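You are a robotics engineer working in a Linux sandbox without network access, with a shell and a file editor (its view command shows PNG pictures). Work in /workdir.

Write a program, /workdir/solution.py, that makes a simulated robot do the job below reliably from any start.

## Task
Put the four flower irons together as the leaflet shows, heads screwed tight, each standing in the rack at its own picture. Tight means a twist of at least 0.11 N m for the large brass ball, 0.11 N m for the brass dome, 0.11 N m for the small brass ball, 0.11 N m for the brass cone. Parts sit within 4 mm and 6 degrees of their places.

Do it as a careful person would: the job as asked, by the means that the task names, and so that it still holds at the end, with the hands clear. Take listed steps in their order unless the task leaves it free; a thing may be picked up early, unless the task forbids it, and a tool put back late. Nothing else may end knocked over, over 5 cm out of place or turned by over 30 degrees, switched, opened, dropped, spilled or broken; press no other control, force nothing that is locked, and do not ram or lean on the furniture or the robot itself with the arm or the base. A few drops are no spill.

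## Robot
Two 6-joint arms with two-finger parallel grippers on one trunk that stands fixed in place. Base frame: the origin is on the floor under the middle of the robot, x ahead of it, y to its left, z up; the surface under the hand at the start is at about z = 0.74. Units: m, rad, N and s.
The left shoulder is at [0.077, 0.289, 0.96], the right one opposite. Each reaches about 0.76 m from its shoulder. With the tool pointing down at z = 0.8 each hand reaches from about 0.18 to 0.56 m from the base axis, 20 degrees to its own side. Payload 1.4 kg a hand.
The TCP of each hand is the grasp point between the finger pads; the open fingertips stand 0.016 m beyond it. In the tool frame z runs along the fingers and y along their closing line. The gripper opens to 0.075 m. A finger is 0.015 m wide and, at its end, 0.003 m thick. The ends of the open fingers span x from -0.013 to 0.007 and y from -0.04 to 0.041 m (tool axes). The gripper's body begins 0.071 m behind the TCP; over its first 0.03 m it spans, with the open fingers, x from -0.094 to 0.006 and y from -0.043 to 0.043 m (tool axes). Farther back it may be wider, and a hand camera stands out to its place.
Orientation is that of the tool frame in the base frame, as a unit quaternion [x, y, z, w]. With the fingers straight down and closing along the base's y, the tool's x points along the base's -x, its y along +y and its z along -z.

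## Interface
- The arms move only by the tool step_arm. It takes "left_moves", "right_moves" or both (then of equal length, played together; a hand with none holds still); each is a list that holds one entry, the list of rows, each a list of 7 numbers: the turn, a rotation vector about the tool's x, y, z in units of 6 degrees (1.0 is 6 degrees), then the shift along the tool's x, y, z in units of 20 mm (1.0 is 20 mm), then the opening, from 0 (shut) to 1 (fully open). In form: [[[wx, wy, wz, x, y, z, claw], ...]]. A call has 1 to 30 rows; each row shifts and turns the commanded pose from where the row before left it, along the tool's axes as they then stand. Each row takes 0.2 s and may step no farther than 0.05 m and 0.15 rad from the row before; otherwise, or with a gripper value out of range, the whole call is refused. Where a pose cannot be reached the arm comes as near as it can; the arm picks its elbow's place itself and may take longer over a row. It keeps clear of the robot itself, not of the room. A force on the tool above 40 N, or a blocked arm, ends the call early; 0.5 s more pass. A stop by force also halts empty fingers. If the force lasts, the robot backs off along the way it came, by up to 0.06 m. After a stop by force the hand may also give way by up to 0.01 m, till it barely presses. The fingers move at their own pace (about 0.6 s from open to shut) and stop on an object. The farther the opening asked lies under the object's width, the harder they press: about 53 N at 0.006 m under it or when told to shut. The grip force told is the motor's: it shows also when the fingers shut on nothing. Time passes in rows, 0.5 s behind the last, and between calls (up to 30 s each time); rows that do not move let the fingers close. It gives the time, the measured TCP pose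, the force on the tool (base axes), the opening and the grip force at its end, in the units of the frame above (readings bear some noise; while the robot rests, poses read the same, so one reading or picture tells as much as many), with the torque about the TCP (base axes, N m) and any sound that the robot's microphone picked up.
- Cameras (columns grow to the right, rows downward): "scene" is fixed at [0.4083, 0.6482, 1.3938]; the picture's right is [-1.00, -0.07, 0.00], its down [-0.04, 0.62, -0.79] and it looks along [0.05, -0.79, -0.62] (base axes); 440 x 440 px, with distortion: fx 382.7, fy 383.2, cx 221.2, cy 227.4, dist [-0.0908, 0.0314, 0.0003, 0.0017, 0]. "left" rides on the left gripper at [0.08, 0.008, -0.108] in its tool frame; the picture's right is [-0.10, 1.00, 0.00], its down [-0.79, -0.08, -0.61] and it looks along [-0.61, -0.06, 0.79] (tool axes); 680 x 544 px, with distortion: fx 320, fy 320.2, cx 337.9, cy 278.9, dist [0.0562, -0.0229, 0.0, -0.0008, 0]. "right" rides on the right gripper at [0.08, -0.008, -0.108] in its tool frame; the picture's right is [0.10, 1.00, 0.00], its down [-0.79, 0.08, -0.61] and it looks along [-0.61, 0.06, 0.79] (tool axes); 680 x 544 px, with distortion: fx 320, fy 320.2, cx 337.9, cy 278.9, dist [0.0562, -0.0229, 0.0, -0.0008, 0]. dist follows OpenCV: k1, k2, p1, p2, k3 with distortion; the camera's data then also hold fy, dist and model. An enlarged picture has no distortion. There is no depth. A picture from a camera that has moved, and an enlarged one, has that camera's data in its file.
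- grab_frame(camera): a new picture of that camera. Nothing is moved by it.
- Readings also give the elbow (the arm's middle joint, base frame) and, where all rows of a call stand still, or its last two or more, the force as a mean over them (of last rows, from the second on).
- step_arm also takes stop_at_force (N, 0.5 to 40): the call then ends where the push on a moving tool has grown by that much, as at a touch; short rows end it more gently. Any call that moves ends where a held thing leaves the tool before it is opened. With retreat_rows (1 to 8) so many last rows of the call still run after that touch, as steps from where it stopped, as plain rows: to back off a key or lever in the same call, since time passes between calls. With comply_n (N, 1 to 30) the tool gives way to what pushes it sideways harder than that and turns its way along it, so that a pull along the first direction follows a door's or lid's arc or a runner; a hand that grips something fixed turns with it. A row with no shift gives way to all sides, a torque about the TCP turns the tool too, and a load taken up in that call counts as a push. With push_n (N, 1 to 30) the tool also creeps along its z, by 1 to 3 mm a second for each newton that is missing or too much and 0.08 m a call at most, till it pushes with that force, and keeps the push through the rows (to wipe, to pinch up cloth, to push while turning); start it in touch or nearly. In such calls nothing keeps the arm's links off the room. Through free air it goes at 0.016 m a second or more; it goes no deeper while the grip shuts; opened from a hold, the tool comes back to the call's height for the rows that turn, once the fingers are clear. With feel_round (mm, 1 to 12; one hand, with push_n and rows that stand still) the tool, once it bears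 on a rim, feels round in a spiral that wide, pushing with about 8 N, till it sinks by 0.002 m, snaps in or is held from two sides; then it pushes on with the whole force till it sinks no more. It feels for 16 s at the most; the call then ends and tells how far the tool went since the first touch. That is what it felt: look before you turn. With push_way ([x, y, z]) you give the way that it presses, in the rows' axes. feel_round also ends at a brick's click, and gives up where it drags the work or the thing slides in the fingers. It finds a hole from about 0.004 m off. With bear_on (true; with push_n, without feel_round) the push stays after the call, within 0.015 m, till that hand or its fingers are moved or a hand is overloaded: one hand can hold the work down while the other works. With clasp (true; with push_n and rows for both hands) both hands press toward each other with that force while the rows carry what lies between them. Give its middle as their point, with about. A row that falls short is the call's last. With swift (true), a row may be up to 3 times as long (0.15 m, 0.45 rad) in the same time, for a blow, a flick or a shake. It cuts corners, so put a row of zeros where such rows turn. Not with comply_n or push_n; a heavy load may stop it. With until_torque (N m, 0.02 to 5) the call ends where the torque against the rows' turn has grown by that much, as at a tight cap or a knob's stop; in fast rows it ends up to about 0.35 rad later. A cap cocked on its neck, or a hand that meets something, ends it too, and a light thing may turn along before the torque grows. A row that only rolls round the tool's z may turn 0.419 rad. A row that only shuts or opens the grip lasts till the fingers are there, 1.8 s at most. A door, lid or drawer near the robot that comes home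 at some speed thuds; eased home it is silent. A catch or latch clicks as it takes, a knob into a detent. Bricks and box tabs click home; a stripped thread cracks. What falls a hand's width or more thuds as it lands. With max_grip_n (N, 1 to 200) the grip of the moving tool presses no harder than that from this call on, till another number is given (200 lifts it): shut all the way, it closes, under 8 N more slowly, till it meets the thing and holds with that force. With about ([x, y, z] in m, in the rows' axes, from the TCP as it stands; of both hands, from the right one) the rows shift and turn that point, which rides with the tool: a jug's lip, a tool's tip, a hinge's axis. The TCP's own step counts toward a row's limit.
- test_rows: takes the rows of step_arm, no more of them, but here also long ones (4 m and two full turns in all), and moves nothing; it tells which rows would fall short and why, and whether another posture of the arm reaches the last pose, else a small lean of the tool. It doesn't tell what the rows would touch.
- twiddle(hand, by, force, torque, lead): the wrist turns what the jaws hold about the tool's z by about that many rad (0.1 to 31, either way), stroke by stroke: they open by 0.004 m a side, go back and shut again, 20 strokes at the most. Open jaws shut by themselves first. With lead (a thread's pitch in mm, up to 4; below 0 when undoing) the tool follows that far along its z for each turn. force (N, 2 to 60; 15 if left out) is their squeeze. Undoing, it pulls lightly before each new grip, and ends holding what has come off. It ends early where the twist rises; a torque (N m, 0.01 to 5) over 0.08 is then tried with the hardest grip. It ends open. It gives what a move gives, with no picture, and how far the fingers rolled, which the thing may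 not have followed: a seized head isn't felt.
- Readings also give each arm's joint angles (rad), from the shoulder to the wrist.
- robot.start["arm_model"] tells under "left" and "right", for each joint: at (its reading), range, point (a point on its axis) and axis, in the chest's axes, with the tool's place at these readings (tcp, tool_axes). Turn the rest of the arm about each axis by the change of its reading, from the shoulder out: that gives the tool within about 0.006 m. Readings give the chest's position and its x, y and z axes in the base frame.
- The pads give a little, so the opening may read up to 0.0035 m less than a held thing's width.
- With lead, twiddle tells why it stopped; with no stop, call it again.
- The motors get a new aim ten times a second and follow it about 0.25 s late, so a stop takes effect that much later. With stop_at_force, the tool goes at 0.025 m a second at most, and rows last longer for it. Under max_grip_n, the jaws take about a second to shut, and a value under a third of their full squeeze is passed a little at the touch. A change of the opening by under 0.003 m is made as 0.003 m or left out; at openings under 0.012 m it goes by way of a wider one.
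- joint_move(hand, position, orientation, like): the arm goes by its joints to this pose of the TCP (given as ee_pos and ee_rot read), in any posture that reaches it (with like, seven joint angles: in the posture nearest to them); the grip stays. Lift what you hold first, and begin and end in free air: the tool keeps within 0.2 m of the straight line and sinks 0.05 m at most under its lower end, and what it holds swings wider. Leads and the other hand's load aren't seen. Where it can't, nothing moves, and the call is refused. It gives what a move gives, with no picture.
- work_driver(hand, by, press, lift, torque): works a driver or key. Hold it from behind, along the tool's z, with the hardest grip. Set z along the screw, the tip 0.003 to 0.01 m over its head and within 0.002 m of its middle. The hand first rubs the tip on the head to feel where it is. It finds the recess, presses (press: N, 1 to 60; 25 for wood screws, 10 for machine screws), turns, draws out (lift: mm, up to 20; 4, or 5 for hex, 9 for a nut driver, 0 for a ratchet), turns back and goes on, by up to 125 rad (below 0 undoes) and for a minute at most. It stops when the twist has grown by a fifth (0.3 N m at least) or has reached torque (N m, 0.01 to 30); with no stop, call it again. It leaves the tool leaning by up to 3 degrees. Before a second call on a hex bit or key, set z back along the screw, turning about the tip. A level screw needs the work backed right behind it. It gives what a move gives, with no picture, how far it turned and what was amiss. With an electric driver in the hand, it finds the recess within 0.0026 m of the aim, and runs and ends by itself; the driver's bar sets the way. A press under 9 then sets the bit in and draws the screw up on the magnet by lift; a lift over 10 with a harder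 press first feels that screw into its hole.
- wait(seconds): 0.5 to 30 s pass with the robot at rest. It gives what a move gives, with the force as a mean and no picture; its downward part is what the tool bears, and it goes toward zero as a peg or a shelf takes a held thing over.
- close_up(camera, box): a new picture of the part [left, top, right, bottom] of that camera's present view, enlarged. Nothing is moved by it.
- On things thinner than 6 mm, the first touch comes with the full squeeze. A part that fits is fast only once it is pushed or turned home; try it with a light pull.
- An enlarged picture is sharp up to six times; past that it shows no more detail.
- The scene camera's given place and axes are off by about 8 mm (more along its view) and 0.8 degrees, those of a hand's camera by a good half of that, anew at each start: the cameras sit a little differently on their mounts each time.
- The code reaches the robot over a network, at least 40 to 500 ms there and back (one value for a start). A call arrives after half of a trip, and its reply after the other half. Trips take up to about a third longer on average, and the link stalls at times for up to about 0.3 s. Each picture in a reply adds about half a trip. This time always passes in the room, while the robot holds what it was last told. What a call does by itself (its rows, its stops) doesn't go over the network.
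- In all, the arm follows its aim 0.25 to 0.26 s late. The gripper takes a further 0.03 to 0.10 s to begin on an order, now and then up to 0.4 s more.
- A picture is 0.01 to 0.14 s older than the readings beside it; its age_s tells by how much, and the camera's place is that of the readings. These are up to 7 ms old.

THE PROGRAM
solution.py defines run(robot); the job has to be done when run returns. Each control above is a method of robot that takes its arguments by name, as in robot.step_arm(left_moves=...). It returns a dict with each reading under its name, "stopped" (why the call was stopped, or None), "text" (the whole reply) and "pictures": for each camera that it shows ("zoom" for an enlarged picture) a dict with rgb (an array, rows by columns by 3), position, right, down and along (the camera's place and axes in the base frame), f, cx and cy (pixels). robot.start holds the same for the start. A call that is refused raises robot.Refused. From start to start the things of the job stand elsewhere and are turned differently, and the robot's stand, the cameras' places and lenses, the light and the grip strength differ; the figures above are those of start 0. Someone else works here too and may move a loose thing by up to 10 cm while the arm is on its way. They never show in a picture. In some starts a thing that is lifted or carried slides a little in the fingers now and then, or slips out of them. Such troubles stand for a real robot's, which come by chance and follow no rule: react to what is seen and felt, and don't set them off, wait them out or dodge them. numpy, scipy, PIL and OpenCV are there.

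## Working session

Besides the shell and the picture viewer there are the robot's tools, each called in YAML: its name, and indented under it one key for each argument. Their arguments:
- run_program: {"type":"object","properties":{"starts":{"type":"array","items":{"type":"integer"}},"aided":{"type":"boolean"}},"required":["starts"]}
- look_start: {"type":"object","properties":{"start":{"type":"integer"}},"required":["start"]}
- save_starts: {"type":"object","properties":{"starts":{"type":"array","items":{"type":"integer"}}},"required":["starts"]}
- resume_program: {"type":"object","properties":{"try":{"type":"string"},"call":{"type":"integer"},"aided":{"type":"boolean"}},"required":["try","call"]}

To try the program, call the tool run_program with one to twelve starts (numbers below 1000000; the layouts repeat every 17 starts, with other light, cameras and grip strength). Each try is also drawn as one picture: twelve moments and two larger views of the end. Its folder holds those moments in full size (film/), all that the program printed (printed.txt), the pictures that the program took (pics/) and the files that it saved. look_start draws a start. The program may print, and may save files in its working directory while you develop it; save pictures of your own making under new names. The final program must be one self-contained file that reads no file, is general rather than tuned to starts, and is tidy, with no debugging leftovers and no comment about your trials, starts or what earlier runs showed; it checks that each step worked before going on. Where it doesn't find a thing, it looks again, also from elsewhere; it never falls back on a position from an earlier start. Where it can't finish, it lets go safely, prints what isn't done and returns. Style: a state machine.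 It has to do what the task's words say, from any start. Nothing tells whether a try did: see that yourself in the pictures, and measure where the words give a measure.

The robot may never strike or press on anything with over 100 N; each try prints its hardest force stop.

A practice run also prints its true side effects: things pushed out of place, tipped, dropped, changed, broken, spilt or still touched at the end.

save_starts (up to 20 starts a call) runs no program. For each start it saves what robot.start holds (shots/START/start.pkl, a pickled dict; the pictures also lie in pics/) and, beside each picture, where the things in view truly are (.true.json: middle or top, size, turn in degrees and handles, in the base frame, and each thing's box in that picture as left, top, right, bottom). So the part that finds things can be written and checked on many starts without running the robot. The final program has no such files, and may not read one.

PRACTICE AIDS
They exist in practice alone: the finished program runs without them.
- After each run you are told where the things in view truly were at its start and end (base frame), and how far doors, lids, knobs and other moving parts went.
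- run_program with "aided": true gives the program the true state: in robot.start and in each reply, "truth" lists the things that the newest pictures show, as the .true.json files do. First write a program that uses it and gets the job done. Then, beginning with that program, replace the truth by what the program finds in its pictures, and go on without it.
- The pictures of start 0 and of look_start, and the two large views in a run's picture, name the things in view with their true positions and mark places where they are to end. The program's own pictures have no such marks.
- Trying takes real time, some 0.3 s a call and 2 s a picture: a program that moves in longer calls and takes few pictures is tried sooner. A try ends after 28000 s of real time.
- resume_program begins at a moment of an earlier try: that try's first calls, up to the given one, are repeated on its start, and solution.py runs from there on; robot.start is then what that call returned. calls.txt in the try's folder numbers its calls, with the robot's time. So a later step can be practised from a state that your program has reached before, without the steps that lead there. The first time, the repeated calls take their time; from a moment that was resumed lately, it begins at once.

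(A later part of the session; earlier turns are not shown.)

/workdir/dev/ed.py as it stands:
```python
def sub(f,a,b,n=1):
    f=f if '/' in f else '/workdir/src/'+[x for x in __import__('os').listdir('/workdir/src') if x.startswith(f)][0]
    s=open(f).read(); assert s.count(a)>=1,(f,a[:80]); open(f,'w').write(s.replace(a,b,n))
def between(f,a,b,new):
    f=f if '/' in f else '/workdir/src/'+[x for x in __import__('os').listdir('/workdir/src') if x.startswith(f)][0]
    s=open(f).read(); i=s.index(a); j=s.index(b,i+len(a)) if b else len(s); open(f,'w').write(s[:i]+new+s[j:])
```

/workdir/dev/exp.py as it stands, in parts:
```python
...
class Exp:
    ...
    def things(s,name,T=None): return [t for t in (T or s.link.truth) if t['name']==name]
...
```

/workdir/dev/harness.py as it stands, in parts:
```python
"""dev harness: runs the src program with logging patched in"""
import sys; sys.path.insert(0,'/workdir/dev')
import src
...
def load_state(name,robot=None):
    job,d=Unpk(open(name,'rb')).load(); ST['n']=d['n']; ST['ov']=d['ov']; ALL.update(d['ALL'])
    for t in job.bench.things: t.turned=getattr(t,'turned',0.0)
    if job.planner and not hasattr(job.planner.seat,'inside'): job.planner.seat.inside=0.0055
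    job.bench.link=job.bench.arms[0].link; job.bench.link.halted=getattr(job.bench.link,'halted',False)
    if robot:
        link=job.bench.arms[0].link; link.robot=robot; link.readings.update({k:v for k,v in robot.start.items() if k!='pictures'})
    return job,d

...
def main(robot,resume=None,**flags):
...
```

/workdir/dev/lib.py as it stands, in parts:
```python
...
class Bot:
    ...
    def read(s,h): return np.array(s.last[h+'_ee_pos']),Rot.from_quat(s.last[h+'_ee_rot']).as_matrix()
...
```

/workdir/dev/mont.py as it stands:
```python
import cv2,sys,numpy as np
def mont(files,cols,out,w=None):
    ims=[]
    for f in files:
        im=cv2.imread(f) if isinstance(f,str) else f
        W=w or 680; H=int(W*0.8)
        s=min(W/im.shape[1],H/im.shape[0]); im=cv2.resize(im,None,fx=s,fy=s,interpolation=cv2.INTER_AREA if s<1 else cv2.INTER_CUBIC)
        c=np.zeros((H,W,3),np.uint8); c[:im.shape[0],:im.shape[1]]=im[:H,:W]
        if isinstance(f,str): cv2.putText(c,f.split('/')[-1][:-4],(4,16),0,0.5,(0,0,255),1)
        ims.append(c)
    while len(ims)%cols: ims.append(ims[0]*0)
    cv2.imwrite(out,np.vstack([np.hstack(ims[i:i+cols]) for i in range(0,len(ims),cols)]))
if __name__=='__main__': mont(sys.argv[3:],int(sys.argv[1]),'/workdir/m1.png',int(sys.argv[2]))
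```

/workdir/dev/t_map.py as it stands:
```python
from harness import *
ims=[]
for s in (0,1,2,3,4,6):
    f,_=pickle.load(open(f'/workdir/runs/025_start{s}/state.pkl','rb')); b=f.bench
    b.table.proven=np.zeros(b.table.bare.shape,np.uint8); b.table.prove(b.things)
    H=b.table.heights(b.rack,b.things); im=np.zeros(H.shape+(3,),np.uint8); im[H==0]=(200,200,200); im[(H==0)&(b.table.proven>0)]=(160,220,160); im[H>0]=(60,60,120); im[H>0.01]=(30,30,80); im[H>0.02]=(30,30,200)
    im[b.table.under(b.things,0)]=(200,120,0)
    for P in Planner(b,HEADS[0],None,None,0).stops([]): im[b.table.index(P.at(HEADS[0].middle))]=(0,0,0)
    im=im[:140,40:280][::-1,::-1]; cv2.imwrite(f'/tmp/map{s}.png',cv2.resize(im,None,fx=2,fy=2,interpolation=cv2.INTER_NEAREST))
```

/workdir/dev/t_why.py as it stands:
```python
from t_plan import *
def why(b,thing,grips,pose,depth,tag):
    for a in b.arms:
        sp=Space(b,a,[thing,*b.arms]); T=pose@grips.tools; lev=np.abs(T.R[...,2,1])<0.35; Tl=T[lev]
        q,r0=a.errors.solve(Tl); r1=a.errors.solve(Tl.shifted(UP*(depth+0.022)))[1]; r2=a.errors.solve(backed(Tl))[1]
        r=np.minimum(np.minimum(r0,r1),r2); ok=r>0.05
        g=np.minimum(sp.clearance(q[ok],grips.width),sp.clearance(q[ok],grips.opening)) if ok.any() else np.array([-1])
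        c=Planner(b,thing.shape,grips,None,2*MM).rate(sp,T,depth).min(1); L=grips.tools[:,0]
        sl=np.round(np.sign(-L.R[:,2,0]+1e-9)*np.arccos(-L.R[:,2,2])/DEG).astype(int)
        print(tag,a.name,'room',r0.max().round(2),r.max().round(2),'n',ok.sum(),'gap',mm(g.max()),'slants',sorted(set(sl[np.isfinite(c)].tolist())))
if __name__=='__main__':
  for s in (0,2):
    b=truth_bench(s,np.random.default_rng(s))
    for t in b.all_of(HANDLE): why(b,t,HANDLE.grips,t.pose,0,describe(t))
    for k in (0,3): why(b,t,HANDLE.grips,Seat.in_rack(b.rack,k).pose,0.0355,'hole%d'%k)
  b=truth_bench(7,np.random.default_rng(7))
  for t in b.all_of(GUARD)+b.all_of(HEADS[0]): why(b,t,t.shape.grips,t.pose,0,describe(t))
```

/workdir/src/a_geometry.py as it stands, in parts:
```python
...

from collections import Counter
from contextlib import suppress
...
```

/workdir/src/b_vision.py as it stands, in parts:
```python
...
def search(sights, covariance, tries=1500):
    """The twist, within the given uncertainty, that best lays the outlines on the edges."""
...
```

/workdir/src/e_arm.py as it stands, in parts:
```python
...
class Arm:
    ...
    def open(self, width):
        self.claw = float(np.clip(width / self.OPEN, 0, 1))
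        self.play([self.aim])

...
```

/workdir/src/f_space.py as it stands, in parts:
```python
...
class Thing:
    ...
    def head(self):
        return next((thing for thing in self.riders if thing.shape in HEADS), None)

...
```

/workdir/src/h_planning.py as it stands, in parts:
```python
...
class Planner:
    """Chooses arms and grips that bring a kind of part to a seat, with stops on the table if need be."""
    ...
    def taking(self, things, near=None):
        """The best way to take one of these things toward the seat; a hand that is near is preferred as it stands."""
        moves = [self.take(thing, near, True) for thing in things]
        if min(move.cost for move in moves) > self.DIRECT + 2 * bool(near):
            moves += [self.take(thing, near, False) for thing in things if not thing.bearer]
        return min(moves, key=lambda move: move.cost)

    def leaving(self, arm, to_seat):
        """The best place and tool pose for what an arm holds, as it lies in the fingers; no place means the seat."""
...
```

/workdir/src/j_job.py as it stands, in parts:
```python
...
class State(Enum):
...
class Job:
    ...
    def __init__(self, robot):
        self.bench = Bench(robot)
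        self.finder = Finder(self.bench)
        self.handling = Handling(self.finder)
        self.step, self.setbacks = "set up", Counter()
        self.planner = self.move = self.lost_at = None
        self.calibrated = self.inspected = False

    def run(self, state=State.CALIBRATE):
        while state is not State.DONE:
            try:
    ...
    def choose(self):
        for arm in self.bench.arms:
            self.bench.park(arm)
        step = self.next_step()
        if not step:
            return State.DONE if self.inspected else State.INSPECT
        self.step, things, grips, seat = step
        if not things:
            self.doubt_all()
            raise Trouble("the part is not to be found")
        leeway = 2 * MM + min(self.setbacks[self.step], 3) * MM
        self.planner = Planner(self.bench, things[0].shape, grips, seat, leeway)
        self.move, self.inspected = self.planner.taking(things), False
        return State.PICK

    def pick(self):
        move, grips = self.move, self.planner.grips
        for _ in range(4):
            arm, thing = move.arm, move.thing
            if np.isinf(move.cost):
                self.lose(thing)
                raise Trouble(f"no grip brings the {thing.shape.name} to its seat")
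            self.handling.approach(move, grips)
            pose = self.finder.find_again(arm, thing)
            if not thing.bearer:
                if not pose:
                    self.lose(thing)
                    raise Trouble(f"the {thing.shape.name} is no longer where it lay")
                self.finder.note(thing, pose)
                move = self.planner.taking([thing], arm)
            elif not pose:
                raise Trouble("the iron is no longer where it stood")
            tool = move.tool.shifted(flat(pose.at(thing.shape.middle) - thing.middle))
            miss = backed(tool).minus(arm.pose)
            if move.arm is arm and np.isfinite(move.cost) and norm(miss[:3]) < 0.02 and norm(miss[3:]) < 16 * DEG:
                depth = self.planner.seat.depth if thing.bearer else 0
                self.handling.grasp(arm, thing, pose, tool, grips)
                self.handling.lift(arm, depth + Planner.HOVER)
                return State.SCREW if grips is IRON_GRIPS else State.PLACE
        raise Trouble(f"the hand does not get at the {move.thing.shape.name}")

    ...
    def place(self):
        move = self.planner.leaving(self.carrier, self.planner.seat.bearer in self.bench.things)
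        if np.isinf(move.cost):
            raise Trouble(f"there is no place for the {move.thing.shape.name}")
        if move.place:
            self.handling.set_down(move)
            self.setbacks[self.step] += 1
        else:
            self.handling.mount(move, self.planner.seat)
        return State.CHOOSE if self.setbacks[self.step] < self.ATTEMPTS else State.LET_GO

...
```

```bash
cd /workdir && cat > /tmp/e2.py <<'EOF'
import sys; sys.path.insert(0,'/workdir/dev')
from ed import *
sub('a','from collections import Counter','from collections import Counter, defaultdict')
sub('j','''self.step, self.setbacks = "set up", Counter()''','''self.step, self.setbacks, self.failures = "set up", Counter(), defaultdict(list)''')
sub('j','''                self.inspected = False
                if state is State.LET_GO:''','''                self.inspected = False
                if self.move and state in (State.PICK, State.PLACE):
                    self.failures[self.step].append(self.move)
                if state is State.LET_GO:''')
sub('j','''                if self.move and state in''','''                if state in''')
sub('j','''        leeway = 2 * MM + min(self.setbacks[self.step], 3) * MM
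        self.planner = Planner(self.bench, things[0].shape, grips, seat, leeway)
''','''        self.planner = Planner(self.bench, things[0].shape, grips, seat, self.failures[self.step])
''')
sub('j','''                move = self.planner.taking([thing], arm)''','''                move = self.move = self.planner.taking([thing], arm)''')
sub('j','''        move = self.planner.leaving(self.carrier, self.planner.seat''','''        move = self.move = self.planner.leaving(self.carrier, self.planner.seat''')
sub('/workdir/dev/harness.py','''    if job.planner and not hasattr(job.planner.seat''','''    if not hasattr(job,'failures'): job.failures=__import__('collections').defaultdict(list)
    if job.planner and not hasattr(job.planner,'failures'): job.planner.failures=job.failures[job.step]
    if not hasattr(job.finder,'scattered'): job.finder.scattered=job.finder.guard_down
    if job.planner and not hasattr(job.planner.seat''')
EOF
python3 /tmp/e2.py && grep -n "Planner(" -r dev/*.py | head; cat dev/build.py; cp solution.py dev/last_dev_solution.py; cat solution.py; ls runs/039_start56/*.pkl runs/039_start51/*.pkl | head -50; cat dev/exp0.py | head -40
```

```text
dev/solution_037.py:2424:        self.planner = Planner(self.bench, things[0].shape, grips, seat, leeway)
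dev/t_map.py:8:    for P in Planner(b,HEADS[0],None,None,0).stops([]): im[b.table.index(P.at(HEADS[0].middle))]=(0,0,0)
dev/t_plan.py:24:        t0=time.time(); pl=Planner(b,things[0].shape,grips,seat,2*MM)
dev/t_plan.py:44:        seat=Seat.in_rack(b.rack,k); m=Planner(b,HANDLE,IRON_GRIPS,seat,2*MM).taking([H[k]])
dev/t_why.py:8:        c=Planner(b,thing.shape,grips,None,2*MM).rate(sp,T,depth).min(1); L=grips.tools[:,0]
import glob
t=''.join(open(f).read() for f in sorted(glob.glob('/workdir/src/*.py')))
open('/workdir/solution.py','w').write(t)
compile(t,'solution.py','exec'); print(len(t.split('\n')),'lines; longest',max(map(len,t.split('\n'))))
import sys; sys.path.insert(0,'/workdir/dev')
from harness import *
def run(robot):
    job,d=load_state('/workdir/runs/039_start55/s0556_place.pkl',robot); ST['job']=job
    arm=job.carrier; b=job.bench
    move=job.planner.leaving(arm,True); tool=move.tool.shifted(UP*(job.planner.seat.depth+Planner.HOVER))
    corners=Route(Space(b,arm),arm.readings_for([arm.pose,tool])[1],b.postures(arm,150)).corners()
    cs=np.r_[[arm.aim],corners+arm.droop(corners)]
    path=np.concatenate([arm.paced(np.linspace(a,c,40),0.025,0.10) for a,c in zip(cs,cs[1:])])
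    print(len(cs),len(path))
    try:
        for k in range(0,len(path),2):
            arm.play(path[k:k+2]); F=job.finder.in_hand(arm)
            print(k,mm(arm.pose.p),held(arm.load),'sup %.2f'%F.support,'w %.2f'%(arm.width*1e3),arm.reading('gripper_force'),arm.reading('force'),'low %.1f'%(1e3*arm.load.pose.at(GUARD.skin)[:,2].min()))
    except Trouble as e: print(k,e,mm(arm.pose.p)); arm.look()
runs/039_start51/fits.pkl
runs/039_start51/s0096_choose.pkl
runs/039_start51/s0103_place.pkl
runs/039_start51/s0124_choose.pkl
runs/039_start51/s0134_place.pkl
runs/039_start51/s0161_choose.pkl
runs/039_start51/s0171_recover.pkl
runs/039_start51/s0180_choose.pkl
runs/039_start51/s0188_place.pkl
runs/039_start51/s0190_recover.pkl
runs/039_start51/s0231_choose.pkl
runs/039_start51/s0238_place.pkl
runs/039_start51/s0259_choose.pkl
runs/039_start51/s0264_recover.pkl
runs/039_start51/s0307_choose.pkl
runs/039_start51/s0310_recover.pkl
runs/039_start56/fits.pkl
runs/039_start56/s0094_choose.pkl
runs/039_start56/s0101_place.pkl
runs/039_start56/s0126_choose.pkl
runs/039_start56/s0137_place.pkl
runs/039_start56/s0158_choose.pkl
runs/039_start56/s0168_place.pkl
runs/039_start56/s0170_recover.pkl
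runs/039_start56/s0342_choose.pkl
runs/039_start56/s0352_place.pkl
runs/039_start56/s0373_choose.pkl
runs/039_start56/s0375_recover.pkl
runs/039_start56/s0675_choose.pkl
runs/039_start56/s0678_recover.pkl
runs/039_start56/s0845_choose.pkl
runs/039_start56/s0845_recover.pkl
from src import *
import time,os
def mm(x): return (np.asarray(x)*1e3).round(1)
def tw(x): return (np.asarray(x)*[1e3,1e3,1e3,57.3,57.3,57.3]).round(1)
def keep(pic,name,**k):
    pickle.dump(dict(rgb=pic.rgb,f=pic.f,centre=pic.centre,pose=pic.pose,tool=pic.tool,hidden=np.packbits(pic.hidden),tint=None,hand=pic.hand,**k),open(name+'.pk','wb'))
def unkeep(name,fmax=1e9):
    d=pickle.load(open(name,'rb')); R=d['pose'].R; hid=np.unpackbits(d['hidden'])[:d['rgb'][...,0].size].reshape(d['rgb'].shape[:2])
    if d['f']>fmax:
        k=0.5; d['rgb']=cv2.resize(d['rgb'],None,fx=k,fy=k,interpolation=cv2.INTER_AREA); d['f']*=k; d['centre']=(d['centre']+0.5)*k-0.5; hid=cv2.resize(hid,d['rgb'].shape[1::-1])
    pic=Picture(dict(rgb=d['rgb'],f=d['f'],cx=d['centre'][0],cy=d['centre'][1],right=R[:,0],down=R[:,1],along=R[:,2],position=d['pose'].p),d['tnt'])
    pic.hidden=hid; pic.tool=d['tool']; pic.d=d; return pic
SH={'iron handle':HANDLE,'heat guard':GUARD,**{h.name:h for h in HEADS}}
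```

```bash
cd /workdir && sed -i 's/,2\*MM)/,[])/; s/None,None,0)/None,None,[])/' dev/t_plan.py dev/t_why.py dev/t_map.py && cat > solution.py <<'EOF'
import sys; sys.path.insert(0,'/workdir/dev')
from harness import *
def run(robot):
    N=[0,0]; resumed=robot.start['time_s']>1
    def stop(s,n):
        N[0]+=n=='recover'; N[1]+=n=='choose'
        return N[0]>=4 or (resumed and N[1]>=2 and N[0]==1) or (resumed and N[1]>=4)
    main(robot,stop=stop)
EOF
sed -n '168,172p' runs/039_start56/calls.txt; sed -n '188,192p' runs/039_start51/calls.txt; cat dev/src.py 2>/dev/null | head
```

```text
168 340.3 s close_up
169 346.4 s step_arm
170 347.7 s step_arm
171 348.9 s step_arm
172 351.0 s step_arm
188 294.6 s close_up
189 300.9 s step_arm
190 302.1 s step_arm
191 303.1 s step_arm
192 304.9 s step_arm
import glob,sys,json,pickle
def text(upto='z'): return ''.join(open(f).read() for f in sorted(glob.glob('/workdir/src/*.py')) if f.split('/')[-1][0]<=upto)
for f in sorted(glob.glob('/workdir/src/*.py')): exec(compile(open(f).read(),f,'exec'),globals())
np.set_printoptions(precision=4,suppress=True,linewidth=200)
def loadpic(f,tint=(0.17,0.03)):
    d=json.load(open(f[:-3]+'json')); d['rgb']=cv2.imread(f)[...,::-1]; return Picture(d,tint)
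def tint_of(f):
    c=log_colours(cv2.imread(f)[...,::-1],1)[440:520,200:480].reshape(-1,3); return np.median(c,0)[1:]+[0.13,0.035]
def overlay(pic,items,crop=None,scale=1,in_front=()):
    im=cv2.resize(np.ascontiguousarray(pic.rgb[...,::-1]),None,fx=scale,fy=scale,interpolation=cv2.INTER_CUBIC); U=[]
```

resume_program:
  try: "039_start56"
  call: 170
  aided: true

```text
start 56: the program ran to its end; ended at 445 s after 55 calls; force stops 0; side effects: none; picture: runs/041_start56/film.png
truly, at the start (base frame, m): iron rack middle [0.546, 0.019, 0.764], turned -96.0 degrees; iron handle middle [0.379, 0.261, 0.757], turned -90.0 degrees; heat guard middle [0.322, -0.009, 0.757], turned -101.0 degrees; iron handle middle [0.379, 0.206, 0.757], turned -90.0 degrees; heat guard middle [0.306, -0.152, 0.757], turned -71.0 degrees; iron handle middle [0.379, 0.154, 0.757], turned -90.0 degrees; heat guard middle [0.328, -0.265, 0.757], turned 95.0 degrees; iron handle middle [0.379, 0.099, 0.757], turned -90.0 degrees; heat guard middle [0.264, -0.038, 0.757], turned 162.0 degrees; large brass ball middle [0.393, 0.008, 0.754], turned -175.0 degrees; brass dome middle [0.299, -0.096, 0.755], turned 32.0 degrees; small brass ball middle [0.41, -0.18, 0.757], turned -146.0 degrees; brass cone middle [0.586, -0.216, 0.749], turned 179.0 degrees; handle rest middle [0.358, 0.18, 0.745], turned -90.0 degrees; peg board middle [0.409, -0.163, 0.748], turned -94.0 degrees; stem sleeve middle [0.314, 0.4, 0.759], turned -90.0 degrees
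truly, at the end (base frame, m): iron rack middle [0.546, 0.019, 0.764], turned -96.0 degrees; iron handle middle [0.535, -0.086, 0.822], turned -132.0 degrees; heat guard middle [0.322, -0.009, 0.757], turned -101.0 degrees; iron handle middle [0.542, -0.017, 0.822], turned -107.0 degrees; heat guard middle [0.306, -0.152, 0.757], turned -71.0 degrees; iron handle middle [0.542, 0.026, 0.799], turned 76.0 degrees; heat guard middle [0.328, -0.265, 0.757], turned 95.0 degrees; iron handle middle [0.557, 0.123, 0.822], turned -129.0 degrees; heat guard middle [0.264, -0.038, 0.757], turned 162.0 degrees; large brass ball middle [0.393, 0.008, 0.754], turned -175.0 degrees; brass dome middle [0.299, -0.096, 0.755], turned 32.0 degrees; small brass ball middle [0.41, -0.18, 0.757], turned -146.0 degrees; brass cone middle [0.586, -0.216, 0.749], turned 179.0 degrees; handle rest middle [0.358, 0.18, 0.745], turned -90.0 degrees; leaflet middle [0.782, 0.012, 0.873], turned -83.0 degrees; leaf sprig middle [0.525, 0.455, 0.746], turned -90.0 degrees
resumed /workdir/runs/039_start56/s0170_recover.pkl
```

resume_program:
  try: "039_start51"
  call: 190
  aided: true

```text
start 51: the program ran to its end; ended at 399 s after 61 calls; force stops 0; side effects: none; picture: runs/042_start51/film.png
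truly, at the start (base frame, m): iron rack middle [0.597, -0.013, 0.764], turned -89.0 degrees; iron handle middle [0.459, 0.218, 0.757], turned -102.0 degrees; heat guard middle [0.338, -0.24, 0.757], turned 10.0 degrees; iron handle middle [0.448, 0.164, 0.757], turned -102.0 degrees; heat guard middle [0.622, -0.266, 0.757], turned -33.0 degrees; iron handle middle [0.438, 0.113, 0.757], turned -102.0 degrees; heat guard middle [0.601, -0.37, 0.757], turned 88.0 degrees; iron handle middle [0.427, 0.059, 0.757], turned -102.0 degrees; heat guard middle [0.493, -0.368, 0.757], turned 124.0 degrees; large brass ball middle [0.434, -0.181, 0.762], turned 20.0 degrees; brass dome middle [0.505, -0.037, 0.755], turned 98.0 degrees; small brass ball middle [0.349, -0.168, 0.749], turned 114.0 degrees; brass cone middle [0.4, -0.013, 0.749], turned -152.0 degrees; peg board middle [0.435, -0.178, 0.748], turned -84.0 degrees; handle rest middle [0.422, 0.143, 0.745], turned -102.0 degrees; stem sleeve middle [0.364, 0.35, 0.759], turned -90.0 degrees
truly, at the end (base frame, m): iron rack middle [0.597, -0.013, 0.764], turned -89.0 degrees; iron handle middle [0.6, -0.119, 0.822], turned -139.0 degrees; heat guard middle [0.338, -0.24, 0.757], turned 10.0 degrees; iron handle middle [0.598, -0.048, 0.822], turned -106.0 degrees; heat guard middle [0.622, -0.266, 0.757], turned -33.0 degrees; iron handle middle [0.53, -0.018, 0.775], turned -118.0 degrees; heat guard middle [0.601, -0.37, 0.757], turned 88.0 degrees; iron handle middle [0.596, 0.092, 0.822], turned -166.0 degrees; heat guard middle [0.493, -0.368, 0.757], turned 124.0 degrees; large brass ball middle [0.434, -0.181, 0.762], turned 20.0 degrees; brass dome middle [0.505, -0.037, 0.755], turned 98.0 degrees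; small brass ball middle [0.349, -0.168, 0.749], turned 114.0 degrees; brass cone middle [0.396, -0.007, 0.749], turned 151.0 degrees; handle rest middle [0.421, 0.141, 0.745], turned -102.0 degrees; leaflet middle [0.786, 0.056, 0.873], turned -97.0 degrees; peg board middle [0.435, -0.178, 0.748], turned -84.0 degrees
resumed /workdir/runs/039_start51/s0190_recover.pkl
```

```bash
cd /workdir && for r in 041_start56 042_start51; do awk '$1>=186' runs/$r/log.txt | grep -v "sup 0.00\|nudge\|glide\|sweep\|check_seat" | cut -c1-190 | head -48; echo; done
```

```text
 188  378.2     fit#121 l handle sup 0.89 seen 0.70 [ 1.1 -2.  -0.  -0.1  0.1  0. ]
 189  378.2     fit#122 l handle sup 0.95 seen 0.73 [ 1.7 -2.7 -0.1 -0.1  0.3  0. ]
 189  378.2 STATE survey | handle for the brass dome | real 219
 192  383.4     fit#123 l handle sup 0.96 seen 1.00 [ 0.4 -1.2 -2.2  0.1  0.4 -2. ]
 192  383.4     fit#124 l handle sup 0.86 seen 1.00 [ 19.7  -7.3 -18.5  -3.9 -17.6  -1.4]
 192  383.4     fit#125 l handle sup 0.47 seen 1.00 [-2.7  0.6  1.4  0.6  3.3  0. ]
 192  383.4     fit#126 l handle sup 0.79 seen 1.00 [  5.4  -1.8 -18.6  -3.8 -16.8  -1.4]
 193  390.1 gauge [-0.9  0.   0.   0.   0.   1.1]
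 193  390.1 CHECK small brass ball mid [ 412.9 -171.7  757.2] tilt 86 head 35 err [0.4 0.3 0.2] true tilt 86 yaw -146.0
 193  390.1 CHECK guard mid [ 333.1 -260.2  755.2] tilt 0 head 82 err [ 0.9 -1.6 -1.9] true tilt 0 yaw 95.0
 193  390.1 CHECK brass cone mid [ 591.2 -204.4  749.4] tilt 111 head -180 err [2.  0.2 0.4] true tilt 110 yaw 179.0
 193  390.1 CHECK handle mid [375.4 105.6 758.4] tilt 91 head 2 err [-0.8 -0.7  1.4] true tilt 90 yaw -90.0
 193  390.1 CHECK brass dome mid [299.5 -91.2 757.6] tilt 162 head 121 err [-0.4 -1.   2.5] true tilt 0 yaw 32.0
 193  390.1 CHECK large brass ball mid [390.8  15.3 754.3] tilt 74 head 7 err [-1.1 -0.4  0.3] true tilt 73 yaw -175.0
 193  390.1 CHECK guard mid [ 307.9 -146.7  755.8] tilt 0 head -13 err [-0.1 -0.7 -1.3] true tilt 0 yaw -71.0
 193  390.1 CHECK guard mid [320.8  -2.4 756.1] tilt 0 head 25 err [-0.5  0.3 -0.9] true tilt 0 yaw -101.0
 193  390.1 CHECK guard mid [263.  -33.2 756.3] tilt 0 head 4 err [-0.9 -0.4 -0.7] true tilt 0 yaw 162.0
 193  390.1 CHECK handle mid [535.7 -75.  822. ] tilt 0 head 0 err [0.  0.6 0. ] true tilt 0 yaw -132.0
 193  390.1 CHECK handle mid [541.7  -5.3 822. ] tilt 0 head 0 err [0.3 1.2 0. ] true tilt 0 yaw -107.0
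 193  390.1 CHECK handle mid [540.2  36.9 800.2] tilt 90 head -12 err [-0.3  0.4  1.2] true tilt 90 yaw 76.0
 193  390.1 STATE choose | handle for the brass dome | real 226
 193  390.1   plan handle for the large brass ball left cost 3.9 handle mid [375.4 105.6 758.4] tilt 91 head 2 tool [369.7 107.1 768.3] tilt 24 az -153 place None
 193  390.1 STATE pick | handle for the large brass ball | real 227
 193  390.1  > approach
 195  395.5  > find_again
 196  395.5     fit#127 l handle sup 0.95 seen 0.98 [ 0.3 -0.5  0.8 -0.  -0.4 -1.4]
 196  395.5     fit#128 l handle sup 0.95 seen 0.98 [-0.1  0.1  3.8 -0.   0.8  1. ]
 196  395.5     fit#129 l handle sup 0.95 seen 0.97 [  4.2  -4.1 -18.1  -0.4  20.8  -4.3]
 196  395.5     fit#130 l handle sup 0.89 seen 1.00 [ -2.7  -2.8 -12.4   0.5 -13.9   5. ]
 196  395.5  > grasp
 198  400.5    settle l [ 1.1 -1.1 -0.5 -0.1 -0.4 -0.1] -> [ 0.8 -0.5  0.1  0.  -0.2 -0. ] F [-0.5 -0.2  0.6] T [ 0.01 -0.01  0.01] w 37.1
 199  402.9    shut l 40 got 34.7 F [ 1.  -1.   0.9] T [ 0.03 -0.02 -0.01] w 21.8
 199  402.9  > lift
 200  405.8    settle l [ 1.5 -0.6  1.2 -0.2 -0.5  0. ] -> [ 1.5 -0.6  1.2 -0.2 -0.5  0. ] F [ 0.9 -0.2 -2.2] T [-0.03 -0.03  0.04] w 21.8
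 201  405.8     fit#131 l handle sup 1.00 seen 0.56 [-0.7  0.3  1.8  0.  -0.2  0.2]
 201  405.8    in hand foot [56.8 -0.2 29.8] slant 69.6 side 0.1
 201  405.8 STATE place | handle for the large brass ball | real 237
 201  405.8   leaving left cost 0.6 handle mid [374.3 105.8 779.9] tilt 91 head 1 tool [547.4 139.4 816.1] tilt 70 az -40 place None
 201  405.8  > mount
 203  413.1     fit#132 l handle sup 0.99 seen 0.55 [ 0.  -0.1 -0.2 -0.9 -0.8  0. ]
 203  413.1    in hand foot [56.4 -0.4 31.2] slant 68.4 side 0.3
 203  413.1  > watch
 204  418.2  > lead_in
 204  418.2  > line_up
 205  418.2     fit#133 l handle sup 0.95 seen 0.53 [ 0.2 -0.2 -0.1 -0.1 -0.2  0. ]
 205  418.2    in hand foot [56.3 -0.4 31.7] slant 68.1 side 0.3
 205  418.2     fit#134 l rack sup 0.96 seen 0.30 [ 0.8  0.1 -0.7  0.1  0.1  0.1]
 206  418.2     fit#135 r handle sup 0.85 seen 0.71 [-0.   1.   0.5  0.7  1.6 -0. ]

 190    0.0 STATE recover | handle for the brass dome | real 138
 190    0.0  > withdraw
 192  304.9    shut l 40 got 40.4 F [-1.1 -0.8  0.1] T [0.02 0.04 0.02] w 0.0
 192  304.9  > withdraw
 193  306.3 STATE inspect | handle for the brass dome | real 140
 193  306.3  > check_rack
 195  309.2     fit#131 l rack sup 0.99 seen 0.50 [ 0.9  0.2  0.5  0.  -0.1  0.1]
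 208  333.1     fit#138 l handle sup 0.90 seen 0.74 [ 0.3 -0.   1.3 -0.3 -0.3  0. ]
 211  341.0     fit#139 r handle sup 0.91 seen 0.73 [ 0.7 -1.3  0.2 -0.1 -0.1  0. ]
 211  341.0 STATE survey | handle for the brass dome | real 161
 215  348.3     fit#140 l handle sup 0.89 seen 1.00 [-0.1  0.2  0.5 -0.4 -0.8  0.3]
 215  348.3     fit#141 l handle sup 0.64 seen 0.69 [-3.4  3.1  6.7 -0.7 -1.5  0.6]
 215  348.3     fit#142 l handle sup 0.43 seen 0.80 [ 5.9 -7.2 -8.  -3.2 -7.6  3.9]
 215  348.3     fit#143 l handle sup 0.62 seen 0.80 [ 1.8  3.6  7.7 -1.  -2.1  2.1]
 216  354.1 gauge [-4.1 -0.3 -0.   0.   0.  -0.3]
 216  354.1 CHECK handle mid [422.   57.3 758.1] tilt 91 head -12 err [-0.1  0.9  1.1] true tilt 90 yaw -102.0
 216  354.1 CHECK handle mid [593.2 -51.6 822. ] tilt 0 head 0 err [-0.4  0.   0. ] true tilt 0 yaw -106.0
 216  354.1 CHECK brass dome mid [499.8 -38.9 754.2] tilt 1 head 23 err [-0.8  1.1 -0.8] true tilt 0 yaw 98.0
 216  354.1 CHECK brass cone mid [395.1 -13.9 748.7] tilt 110 head -153 err [-0.6  1.6 -0.3] true tilt 110 yaw -152.0
 216  354.1 CHECK large brass ball mid [ 426.2 -183.1  762.8] tilt 73 head -161 err [-2.6  0.6  0.8] true tilt 73 yaw 20.0
 216  354.1 CHECK small brass ball mid [ 342.1 -169.6  750.2] tilt 84 head -147 err [-1.8  0.6  1.2] true tilt 85 yaw 114.0
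 216  354.1 CHECK guard mid [ 330.2 -241.3  756.2] tilt 0 head 3 err [-2.3  0.9 -0.8] true tilt 0 yaw 10.0
 216  354.1 CHECK guard mid [ 615.3 -270.   756.1] tilt 0 head -4 err [-1.  -0.3 -0.8] true tilt 0 yaw -33.0
 216  354.1 CHECK guard mid [ 593.  -374.4  756.4] tilt 0 head -18 err [-1.8 -0.8 -0.6] true tilt 0 yaw 88.0
 216  354.1 CHECK guard mid [ 484.2 -371.7  756.2] tilt 0 head -16 err [-2.6 -0.7 -0.8] true tilt 0 yaw 124.0
 216  354.1 CHECK handle mid [ 594.  -121.6  822. ] tilt 0 head 0 err [-1.2  1.   0. ] true tilt 0 yaw -139.0
 216  354.1 CHECK handle mid [524.6 -20.7 779.3] tilt 69 head -16 err [-1.1  0.5  4.3] true tilt 68 yaw -117.0
 216  354.1 STATE choose | handle for the brass dome | real 169
 216  354.1   plan handle for the large brass ball left cost 8.7 handle mid [422.   57.3 758.1] tilt 91 head -12 tool [447.3  53.9 768. ] tilt 11 az -128 place None
 216  354.1 STATE pick | handle for the large brass ball | real 170
 216  354.1  > approach
 218  359.2  > find_again
 219  359.2     fit#144 l handle sup 0.93 seen 0.84 [-3.   0.   0.4  0.2  0.9 -0.9]
 219  359.2     fit#145 l handle sup 0.93 seen 0.84 [-0.7  1.9  3.3  0.3  1.4 -2.1]
 219  359.2     fit#146 l handle sup 0.94 seen 0.85 [  2.1  -2.2 -11.5  -3.7 -17.5   3.6]
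 219  359.2     fit#147 l handle sup 0.94 seen 0.84 [ -2.2  -5.2 -18.7   4.5  21.1  -6.7]
 219  359.2     fit#148 l handle sup 0.86 seen 0.84 [ 11.8  -4.3 -18.    4.4  20.2  -1.3]
 219  359.2     fit#149 l handle sup 0.46 seen 0.93 [-5.1  1.3  3.8  0.   0.2 -1.8]
 219  359.2  > grasp
 221  363.4    settle l [-3.1 -0.7 -2.7  0.1  0.4 -0.1] -> [ 0.9 -0.6  0.6  0.  -0.1 -0.1] F [-0.5  0.1  0. ] T [ 0.02 -0.04 -0.05] w 36.9
 222  365.0    shut l 40 got 36.0 F [2.5 0.2 1.5] T [ 0.05 -0.01  0.03] w 21.7
 222  365.0  > lift
 223  367.8    settle l [-0.   0.3  0.7  0.   0.  -0.1] -> [-0.   0.3  0.7  0.   0.  -0.1] F [ 8.  -3.7 -1.2] T [ 0.03 -0.03  0.01] w 21.7
 224  367.8     fit#150 l handle sup 0.90 seen 0.71 [-0.7 -0.4  0.6 -0.3 -1.6  1.9]
 224  367.8    in hand foot [93.3 -2.5 18.4] slant 84.0 side 1.6
 224  367.8 STATE place | handle for the large brass ball | real 179
 224  367.8   leaving left cost 2.0 handle mid [418.4  56.6 781.6] tilt 90 head -10 tool [589.1  96.6 847.2] tilt 84 az -74 place None
 224  367.8  > mount
```

```bash
cd /workdir && python3 - <<'EOF'
import glob,re
for lg in sorted(glob.glob('runs/03[3-9]*/log.txt')):
    L=open(lg).read().split('\n'); seen=set()
    for l in L:
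        m=re.search(r'CHECK (.*?) mid .*\] tilt (\d+) head.*true tilt (\d+)',l)
        if m and abs(int(m[2])-int(m[3]))>15 and m[1] not in seen and m[1]!='handle' and m[1]!='guard':
            seen.add(m[1])
            nxt=[x for x in L if 'leaving' in x and m[1]+' mid' in x][:1]
            print(lg,l[:7],m[1],m[2],m[3],'|',nxt and nxt[0][12:120])
EOF
```

```text
runs/035_start23/log.txt   90  1 small brass ball 66 85 | []
runs/035_start32/log.txt   98  1 brass dome 155 0 |   leaving right cost 10.4 brass dome mid [ 463.1 -266.8  786.5] tilt 164 head -10 tool [378.6 -96.7 761.5] t
runs/036_start31/log.txt  124  2 brass cone 79 110 | []
runs/039_start55/log.txt  151  2 brass dome 56 161 | []
runs/039_start56/log.txt   94  1 brass dome 162 0 | []
```

```bash
cd /workdir && grep -n "dome" runs/035_start32/log.txt | grep -v "STATE" | cut -c1-210 | head -60; grep -n "brass cone" runs/036_start31/log.txt | grep -v STATE | cut -c1-200 | head -24
```

```text
49:  50   87.3     fit#24 r brass dome sup 0.95 seen 1.00 [ -9.6  -1.4  12.  -13.2  20.4  -3. ]
50:  50   87.3     fit#25 r brass dome sup 0.87 seen 1.00 [ -1.6  -0.4   8.1   2.3 -30.7   0. ]
56:  53   87.3     fit#31 r brass dome sup 0.69 seen 0.59 [ 7.5 -1.4 -5.5 -5.   8.9 -6.2]
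61:  53   87.3     fit#36 r brass dome sup 0.55 seen 0.40 [-6.3 -0.1  8.2  6.6  0.1  6.1]
62:  54   87.3     fit#37 r brass dome sup 0.62 seen 0.61 [ 8.6 -1.7 -6.3 -4.9  9.  -5.9]
66:  54   87.3     fit#41 r brass dome sup 0.61 seen 0.41 [-10.7   1.1  12.5  -7.7  -2.7 -11.7]
67:  54   87.3     fit#42 r brass dome sup 0.99 seen 0.48 [-3.4 -0.1  4.7  0.5 -1.2  0. ]
78:  64   99.3     fit#52 r brass dome sup 0.93 seen 1.00 [-0.2 -0.1  1.9 -0.4  1.   0. ]
79:  64   99.3     fit#53 r brass dome sup 0.81 seen 1.00 [-3.3  0.3  8.6  2.6 -8.4  2.5]
113:  98  147.4 CHECK brass dome mid [ 463.  -267.3  765.5] tilt 155 head -21 err [-0.   1.1  2.5] true tilt 0 yaw 160.0
226: 148  227.7   plan handle for the brass dome left cost 5.4 handle mid [451.7 107.2 759.4] tilt 90 head 5 tool [474.5 110.9 769.6] tilt 13 az -124 place None
671: 359  568.2   plan guard for the brass dome right cost 1.9 guard mid [ 406.4 -353.8  757.2] tilt 0 head -121 tool [ 403.9 -353.3  768.3] tilt 40 az -11 place None
1193: 705 1127.4   plan setting the brass dome on right cost 13.2 brass dome mid [ 463.  -267.3  765.5] tilt 155 head -21 tool [ 465.6 -268.3  770.2] tilt 5 az 159 place None
1198: 708 1146.0     fit#440 r brass dome sup 0.81 seen 1.00 [-1.9 -0.1  2.7  2.4  0.2  1. ]
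1199: 708 1146.0     fit#441 r brass dome sup 0.96 seen 1.00 [-0.5  0.2  1.7 -0.7  0.1  0. ]
1200: 708 1146.0     fit#442 r brass dome sup 0.80 seen 1.00 [-2.3  0.6  8.7 -2.5  1.8 -0.8]
1201: 708 1146.0     fit#443 r brass dome sup 0.87 seen 1.00 [-2.3  0.5  8.6 12.4 16.   6.8]
1210: 713 1169.3     fit#444 r brass dome sup 0.83 seen 0.76 [ 0.4  0.2 -0.6  3.6  7.7  0.6]
1211: 713 1169.3     fit#445 r brass dome sup 0.83 seen 0.77 [ -1.6   0.9  -1.3  -3.2 -14.    0.3]
1214: 713 1169.3   leaving right cost 10.4 brass dome mid [ 463.1 -266.8  786.5] tilt 164 head -10 tool [378.6 -96.7 761.5] tilt 41 az 43 place [ 370.8 -104.2  762.7]
1217: 715 1189.5     fit#446 r brass dome sup 0.69 seen 0.77 [-0.1 -0.1  0.   0.1 -0.3 -0.2]
1218: 715 1189.5     fit#447 r brass dome sup 0.69 seen 0.76 [ 0.4  0.4 -0.9  4.8 -4.9 -0.2]
1228: 722 1202.6   plan setting the brass dome on left cost 3.1 brass dome mid [382.  -93.4 757.7] tilt 116 head 45 tool [386.1 -89.2 761.4] tilt 16 az -134 place None
1233: 725 1209.0     fit#448 l brass dome sup 0.00 seen 0.00 [0. 0. 0. 0. 0. 0.]
1234: 725 1209.0     fit#449 l brass dome sup 0.99 seen 1.00 [ 1.   0.6 -3.5  0.6  1.   2.8]
1235: 725 1209.0     fit#450 l brass dome sup 0.52 seen 1.00 [ 0.1 -0.6  1.8 -3.7 -2.5  0. ]
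1239: 728 1217.2     fit#451 l brass dome sup 0.94 seen 1.00 [-0.7 -0.3  0.9  0.3 -0.4 -0.3]
1240: 728 1217.2     fit#452 l brass dome sup 0.94 seen 1.00 [-1.8 -2.7 -2.9  0.9  0.5  2.5]
1241: 728 1217.2     fit#453 l brass dome sup 0.60 seen 1.00 [ -4.1  -4.8  -4.   15.4 -11.2   0. ]
1250: 733 1225.8     fit#454 l brass dome sup 0.97 seen 0.78 [ 1.   1.1  0.8  0.1 -0.1 -0. ]
1253: 733 1225.8   leaving left cost 0.3 brass dome mid [385. -99. 775.] tilt 69 head -133 tool [ 605.2 -126.   909.9] tilt 90 az -36 place None
1256: 735 1233.6     fit#455 l brass dome sup 0.97 seen 0.77 [-0.   0.  -0.  -0.1 -0.  -0. ]
1262: 737 1237.7     fit#456 l brass dome sup 0.97 seen 0.77 [ 0.6 -0.6  0.4  0.1  0.1  0. ]
1265: 738 1237.7     fit#458 r brass dome sup 0.90 seen 0.30 [ 0.3  2.2 -2.6 -0.4 -0.4 -0. ]
1269: 740 1240.4     fit#460 l brass dome sup 0.97 seen 0.76 [-0.   0.  -0.  -0.  -0.1 -0. ]
1272: 741 1240.4     fit#462 r brass dome sup 0.85 seen 0.29 [-0.8  0.5 -2.6 -0.3 -1.3 -0. ]
1276: 743 1243.2     fit#464 l brass dome sup 0.97 seen 0.73 [-0.1  0.1 -0.  -0.   0.  -0. ]
1279: 744 1243.2     fit#466 r brass dome sup 0.71 seen 0.30 [-0.5  0.3 -2.2 -0.8  0.4 -0. ]
1283: 746 1246.0     fit#468 l brass dome sup 0.94 seen 0.67 [-0.  -0.   0.   0.8  1.2  0. ]
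1286: 747 1246.0     fit#470 r brass dome sup 0.87 seen 0.25 [-1.2 -0.  -2.1  0.1 -0.7 -0. ]
1291: 751 1251.8     fit#472 l brass dome sup 0.72 seen 0.94 [ 1.7 -0.9  1.9  0.2  0.6  0. ]
1293: 752 1251.8     fit#474 r brass dome sup 0.82 seen 0.95 [ 1.4  0.1 -1.3 -0.   0.   0. ]
1299: 754 1261.4   plan screwing the brass dome tight right cost 8.2 handle mid [ 608.5 -128.4  822. ] tilt 0 head 0 tool [ 597.7 -127.2  809.6] tilt 65 az -6 place None
2130:1461 2448.5     fit#720 r brass dome sup 0.89 seen 1.00 [-0.8  0.2 -0.8  0.2 -0.8  0. ]
2131:1462 2448.5     fit#721 l brass dome sup 0.00 seen 0.00 [0. 0. 0. 0. 0. 0.]
2132:1463 2448.5     fit#722 r brass dome sup 0.88 seen 1.00 [-0.1  0.3 -1.   0.1 -0.6  0. ]
55:  49   82.4     fit#31 r brass cone sup 0.52 seen 0.72 [ 0.1 -2.7 -2.3 -6.2 -1.7 -8.7]
59:  50   82.4     fit#35 r brass cone sup 0.00 seen 0.00 [0. 0. 0. 0. 0. 0.]
60:  51   82.4     fit#36 r brass cone sup 0.00 seen 0.00 [0. 0. 0. 0. 0. 0.]
101: 107  189.5     fit#56 l brass cone sup 0.00 seen 0.00 [0. 0. 0. 0. 0. 0.]
102: 107  189.5     fit#57 l brass cone sup 0.00 seen 0.00 [0. 0. 0. 0. 0. 0.]
115: 124  240.7 CHECK brass cone mid [ 465.2 -427.4  752.1] tilt 79 head -90 err [-139.2 -120.9    3.1] true tilt 110 yaw -75.0
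372: 240  444.4   plan handle for the brass cone left cost 4.2 handle mid [371.2  61.  758.2] tilt 91 head -4 tool [365.6  61.4 768.2] tilt 21 az 176 place None
441: 274  503.9   plan guard for the brass cone left cost 1.5 guard mid [434.  -76.8 758.4] tilt 1 head -37 tool [431.6 -75.  769.1] tilt 49 az -37 place None
778: 438  781.3     fit#306 r brass cone sup 0.00 seen 0.00 [0. 0. 0. 0. 0. 0.]
782: 438  781.3     fit#310 r brass cone sup 0.40 seen 0.77 [ 1.  -2.9  1.7  8.5  9.1  5.6]
797: 462  835.8 CHECK brass cone mid [ 465.2 -427.4  752.1] tilt 79 head -90 err [-139.2 -120.9    3.1] true tilt 110 yaw -75.0
882: 540  993.5 CHECK brass cone mid [ 465.2 -427.4  752.1] tilt 79 head -90 err [-139.2 -120.9    3.1] true tilt 110 yaw -75.0
950: 598 1099.5     fit#335 r brass cone sup 0.98 seen 1.00 [ 2.2  0.7 -2.8  0.3  1.1 -2.5]
951: 598 1099.5     fit#336 r brass cone sup 0.65 seen 1.00 [  3.6  -1.1  -4.4 -12.3  -0.7 -15. ]
957: 607 1114.9     fit#338 r brass cone sup 0.91 seen 1.00 [ 0.8  2.4 -3.9  0.2  1.2 -3. ]
958: 607 1114.9     fit#339 r brass cone sup 0.77 seen 1.00 [ 3.1  3.4 -6.7 10.5  1.6  0. ]
966: 616 1139.0 CHECK brass cone mid [ 465.2 -427.4  752.1] tilt 79 head -90 err [-139.2 -120.9    3.1] true tilt 110 yaw -75.0
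1017: 641 1172.9     fit#353 r brass cone sup 0.74 seen 1.00 [ 4.1  1.4 -6.  -3.5  0.  -2. ]
1018: 641 1172.9     fit#354 r brass cone sup 0.94 seen 1.00 [ 2.3  1.  -3.4  0.   1.  -2.6]
1022: 648 1185.0     fit#355 r brass cone sup 0.92 seen 1.00 [ 2.4  1.1 -4.1  0.2  1.1 -2.8]
1023: 648 1185.0     fit#356 r brass cone sup 0.82 seen 1.00 [ 4.1  1.8 -7.2 -0.8  0.2  2.3]
1049: 693 1295.8 CHECK brass cone mid [ 465.2 -427.4  752.1] tilt 79 head -90 err [-139.2 -120.9    3.1] true tilt 110 yaw -75.0
```

```bash
cd /workdir && python3 dev/mont.py 4 450 runs/035_start32/f0052.jpg runs/035_start32/f0053.jpg runs/035_start32/f0440.jpg runs/035_start32/f0441.jpg runs/035_start32/f0442.jpg runs/035_start32/f0444.jpg runs/035_start32/f0446.jpg runs/035_start32/f0449.jpg; grep -n "dome sup" runs/039_start56/log.txt | head -8
```

```text
70:  60  114.8     fit#41 r brass dome sup 0.98 seen 1.00 [-0.4  1.3 -4.7 -0.1 -0.4  0. ]
71:  60  114.8     fit#42 r brass dome sup 0.81 seen 1.00 [ 0.4 -0.3  1.3 -0.7  0.1  0.1]
73:  61  114.8     fit#44 r brass dome sup 0.93 seen 1.00 [-0.7 -2.9  8.1 22.1 -7.4  0. ]
75:  61  114.8     fit#46 r brass dome sup 0.90 seen 1.00 [ -2.1  -6.7  11.9 -30.6 -11.6  -8.2]
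76:  61  114.8     fit#47 r brass dome sup 0.79 seen 1.00 [ -3.2 -10.1  16.2   8.2  -2.6  -0.4]
77:  61  114.8     fit#48 r brass dome sup 0.43 seen 1.00 [ -2.2 -11.7  19.3 -12.2   3.1   1. ]
858: 557  965.3     fit#519 l brass dome sup 0.89 seen 1.00 [ -2.7   2.2   7.8  -2.2 -16.1   0. ]
859: 557  965.3     fit#520 l brass dome sup 0.64 seen 1.00 [-2.9  1.5 12.6  2.4 19.7 -6.8]
```

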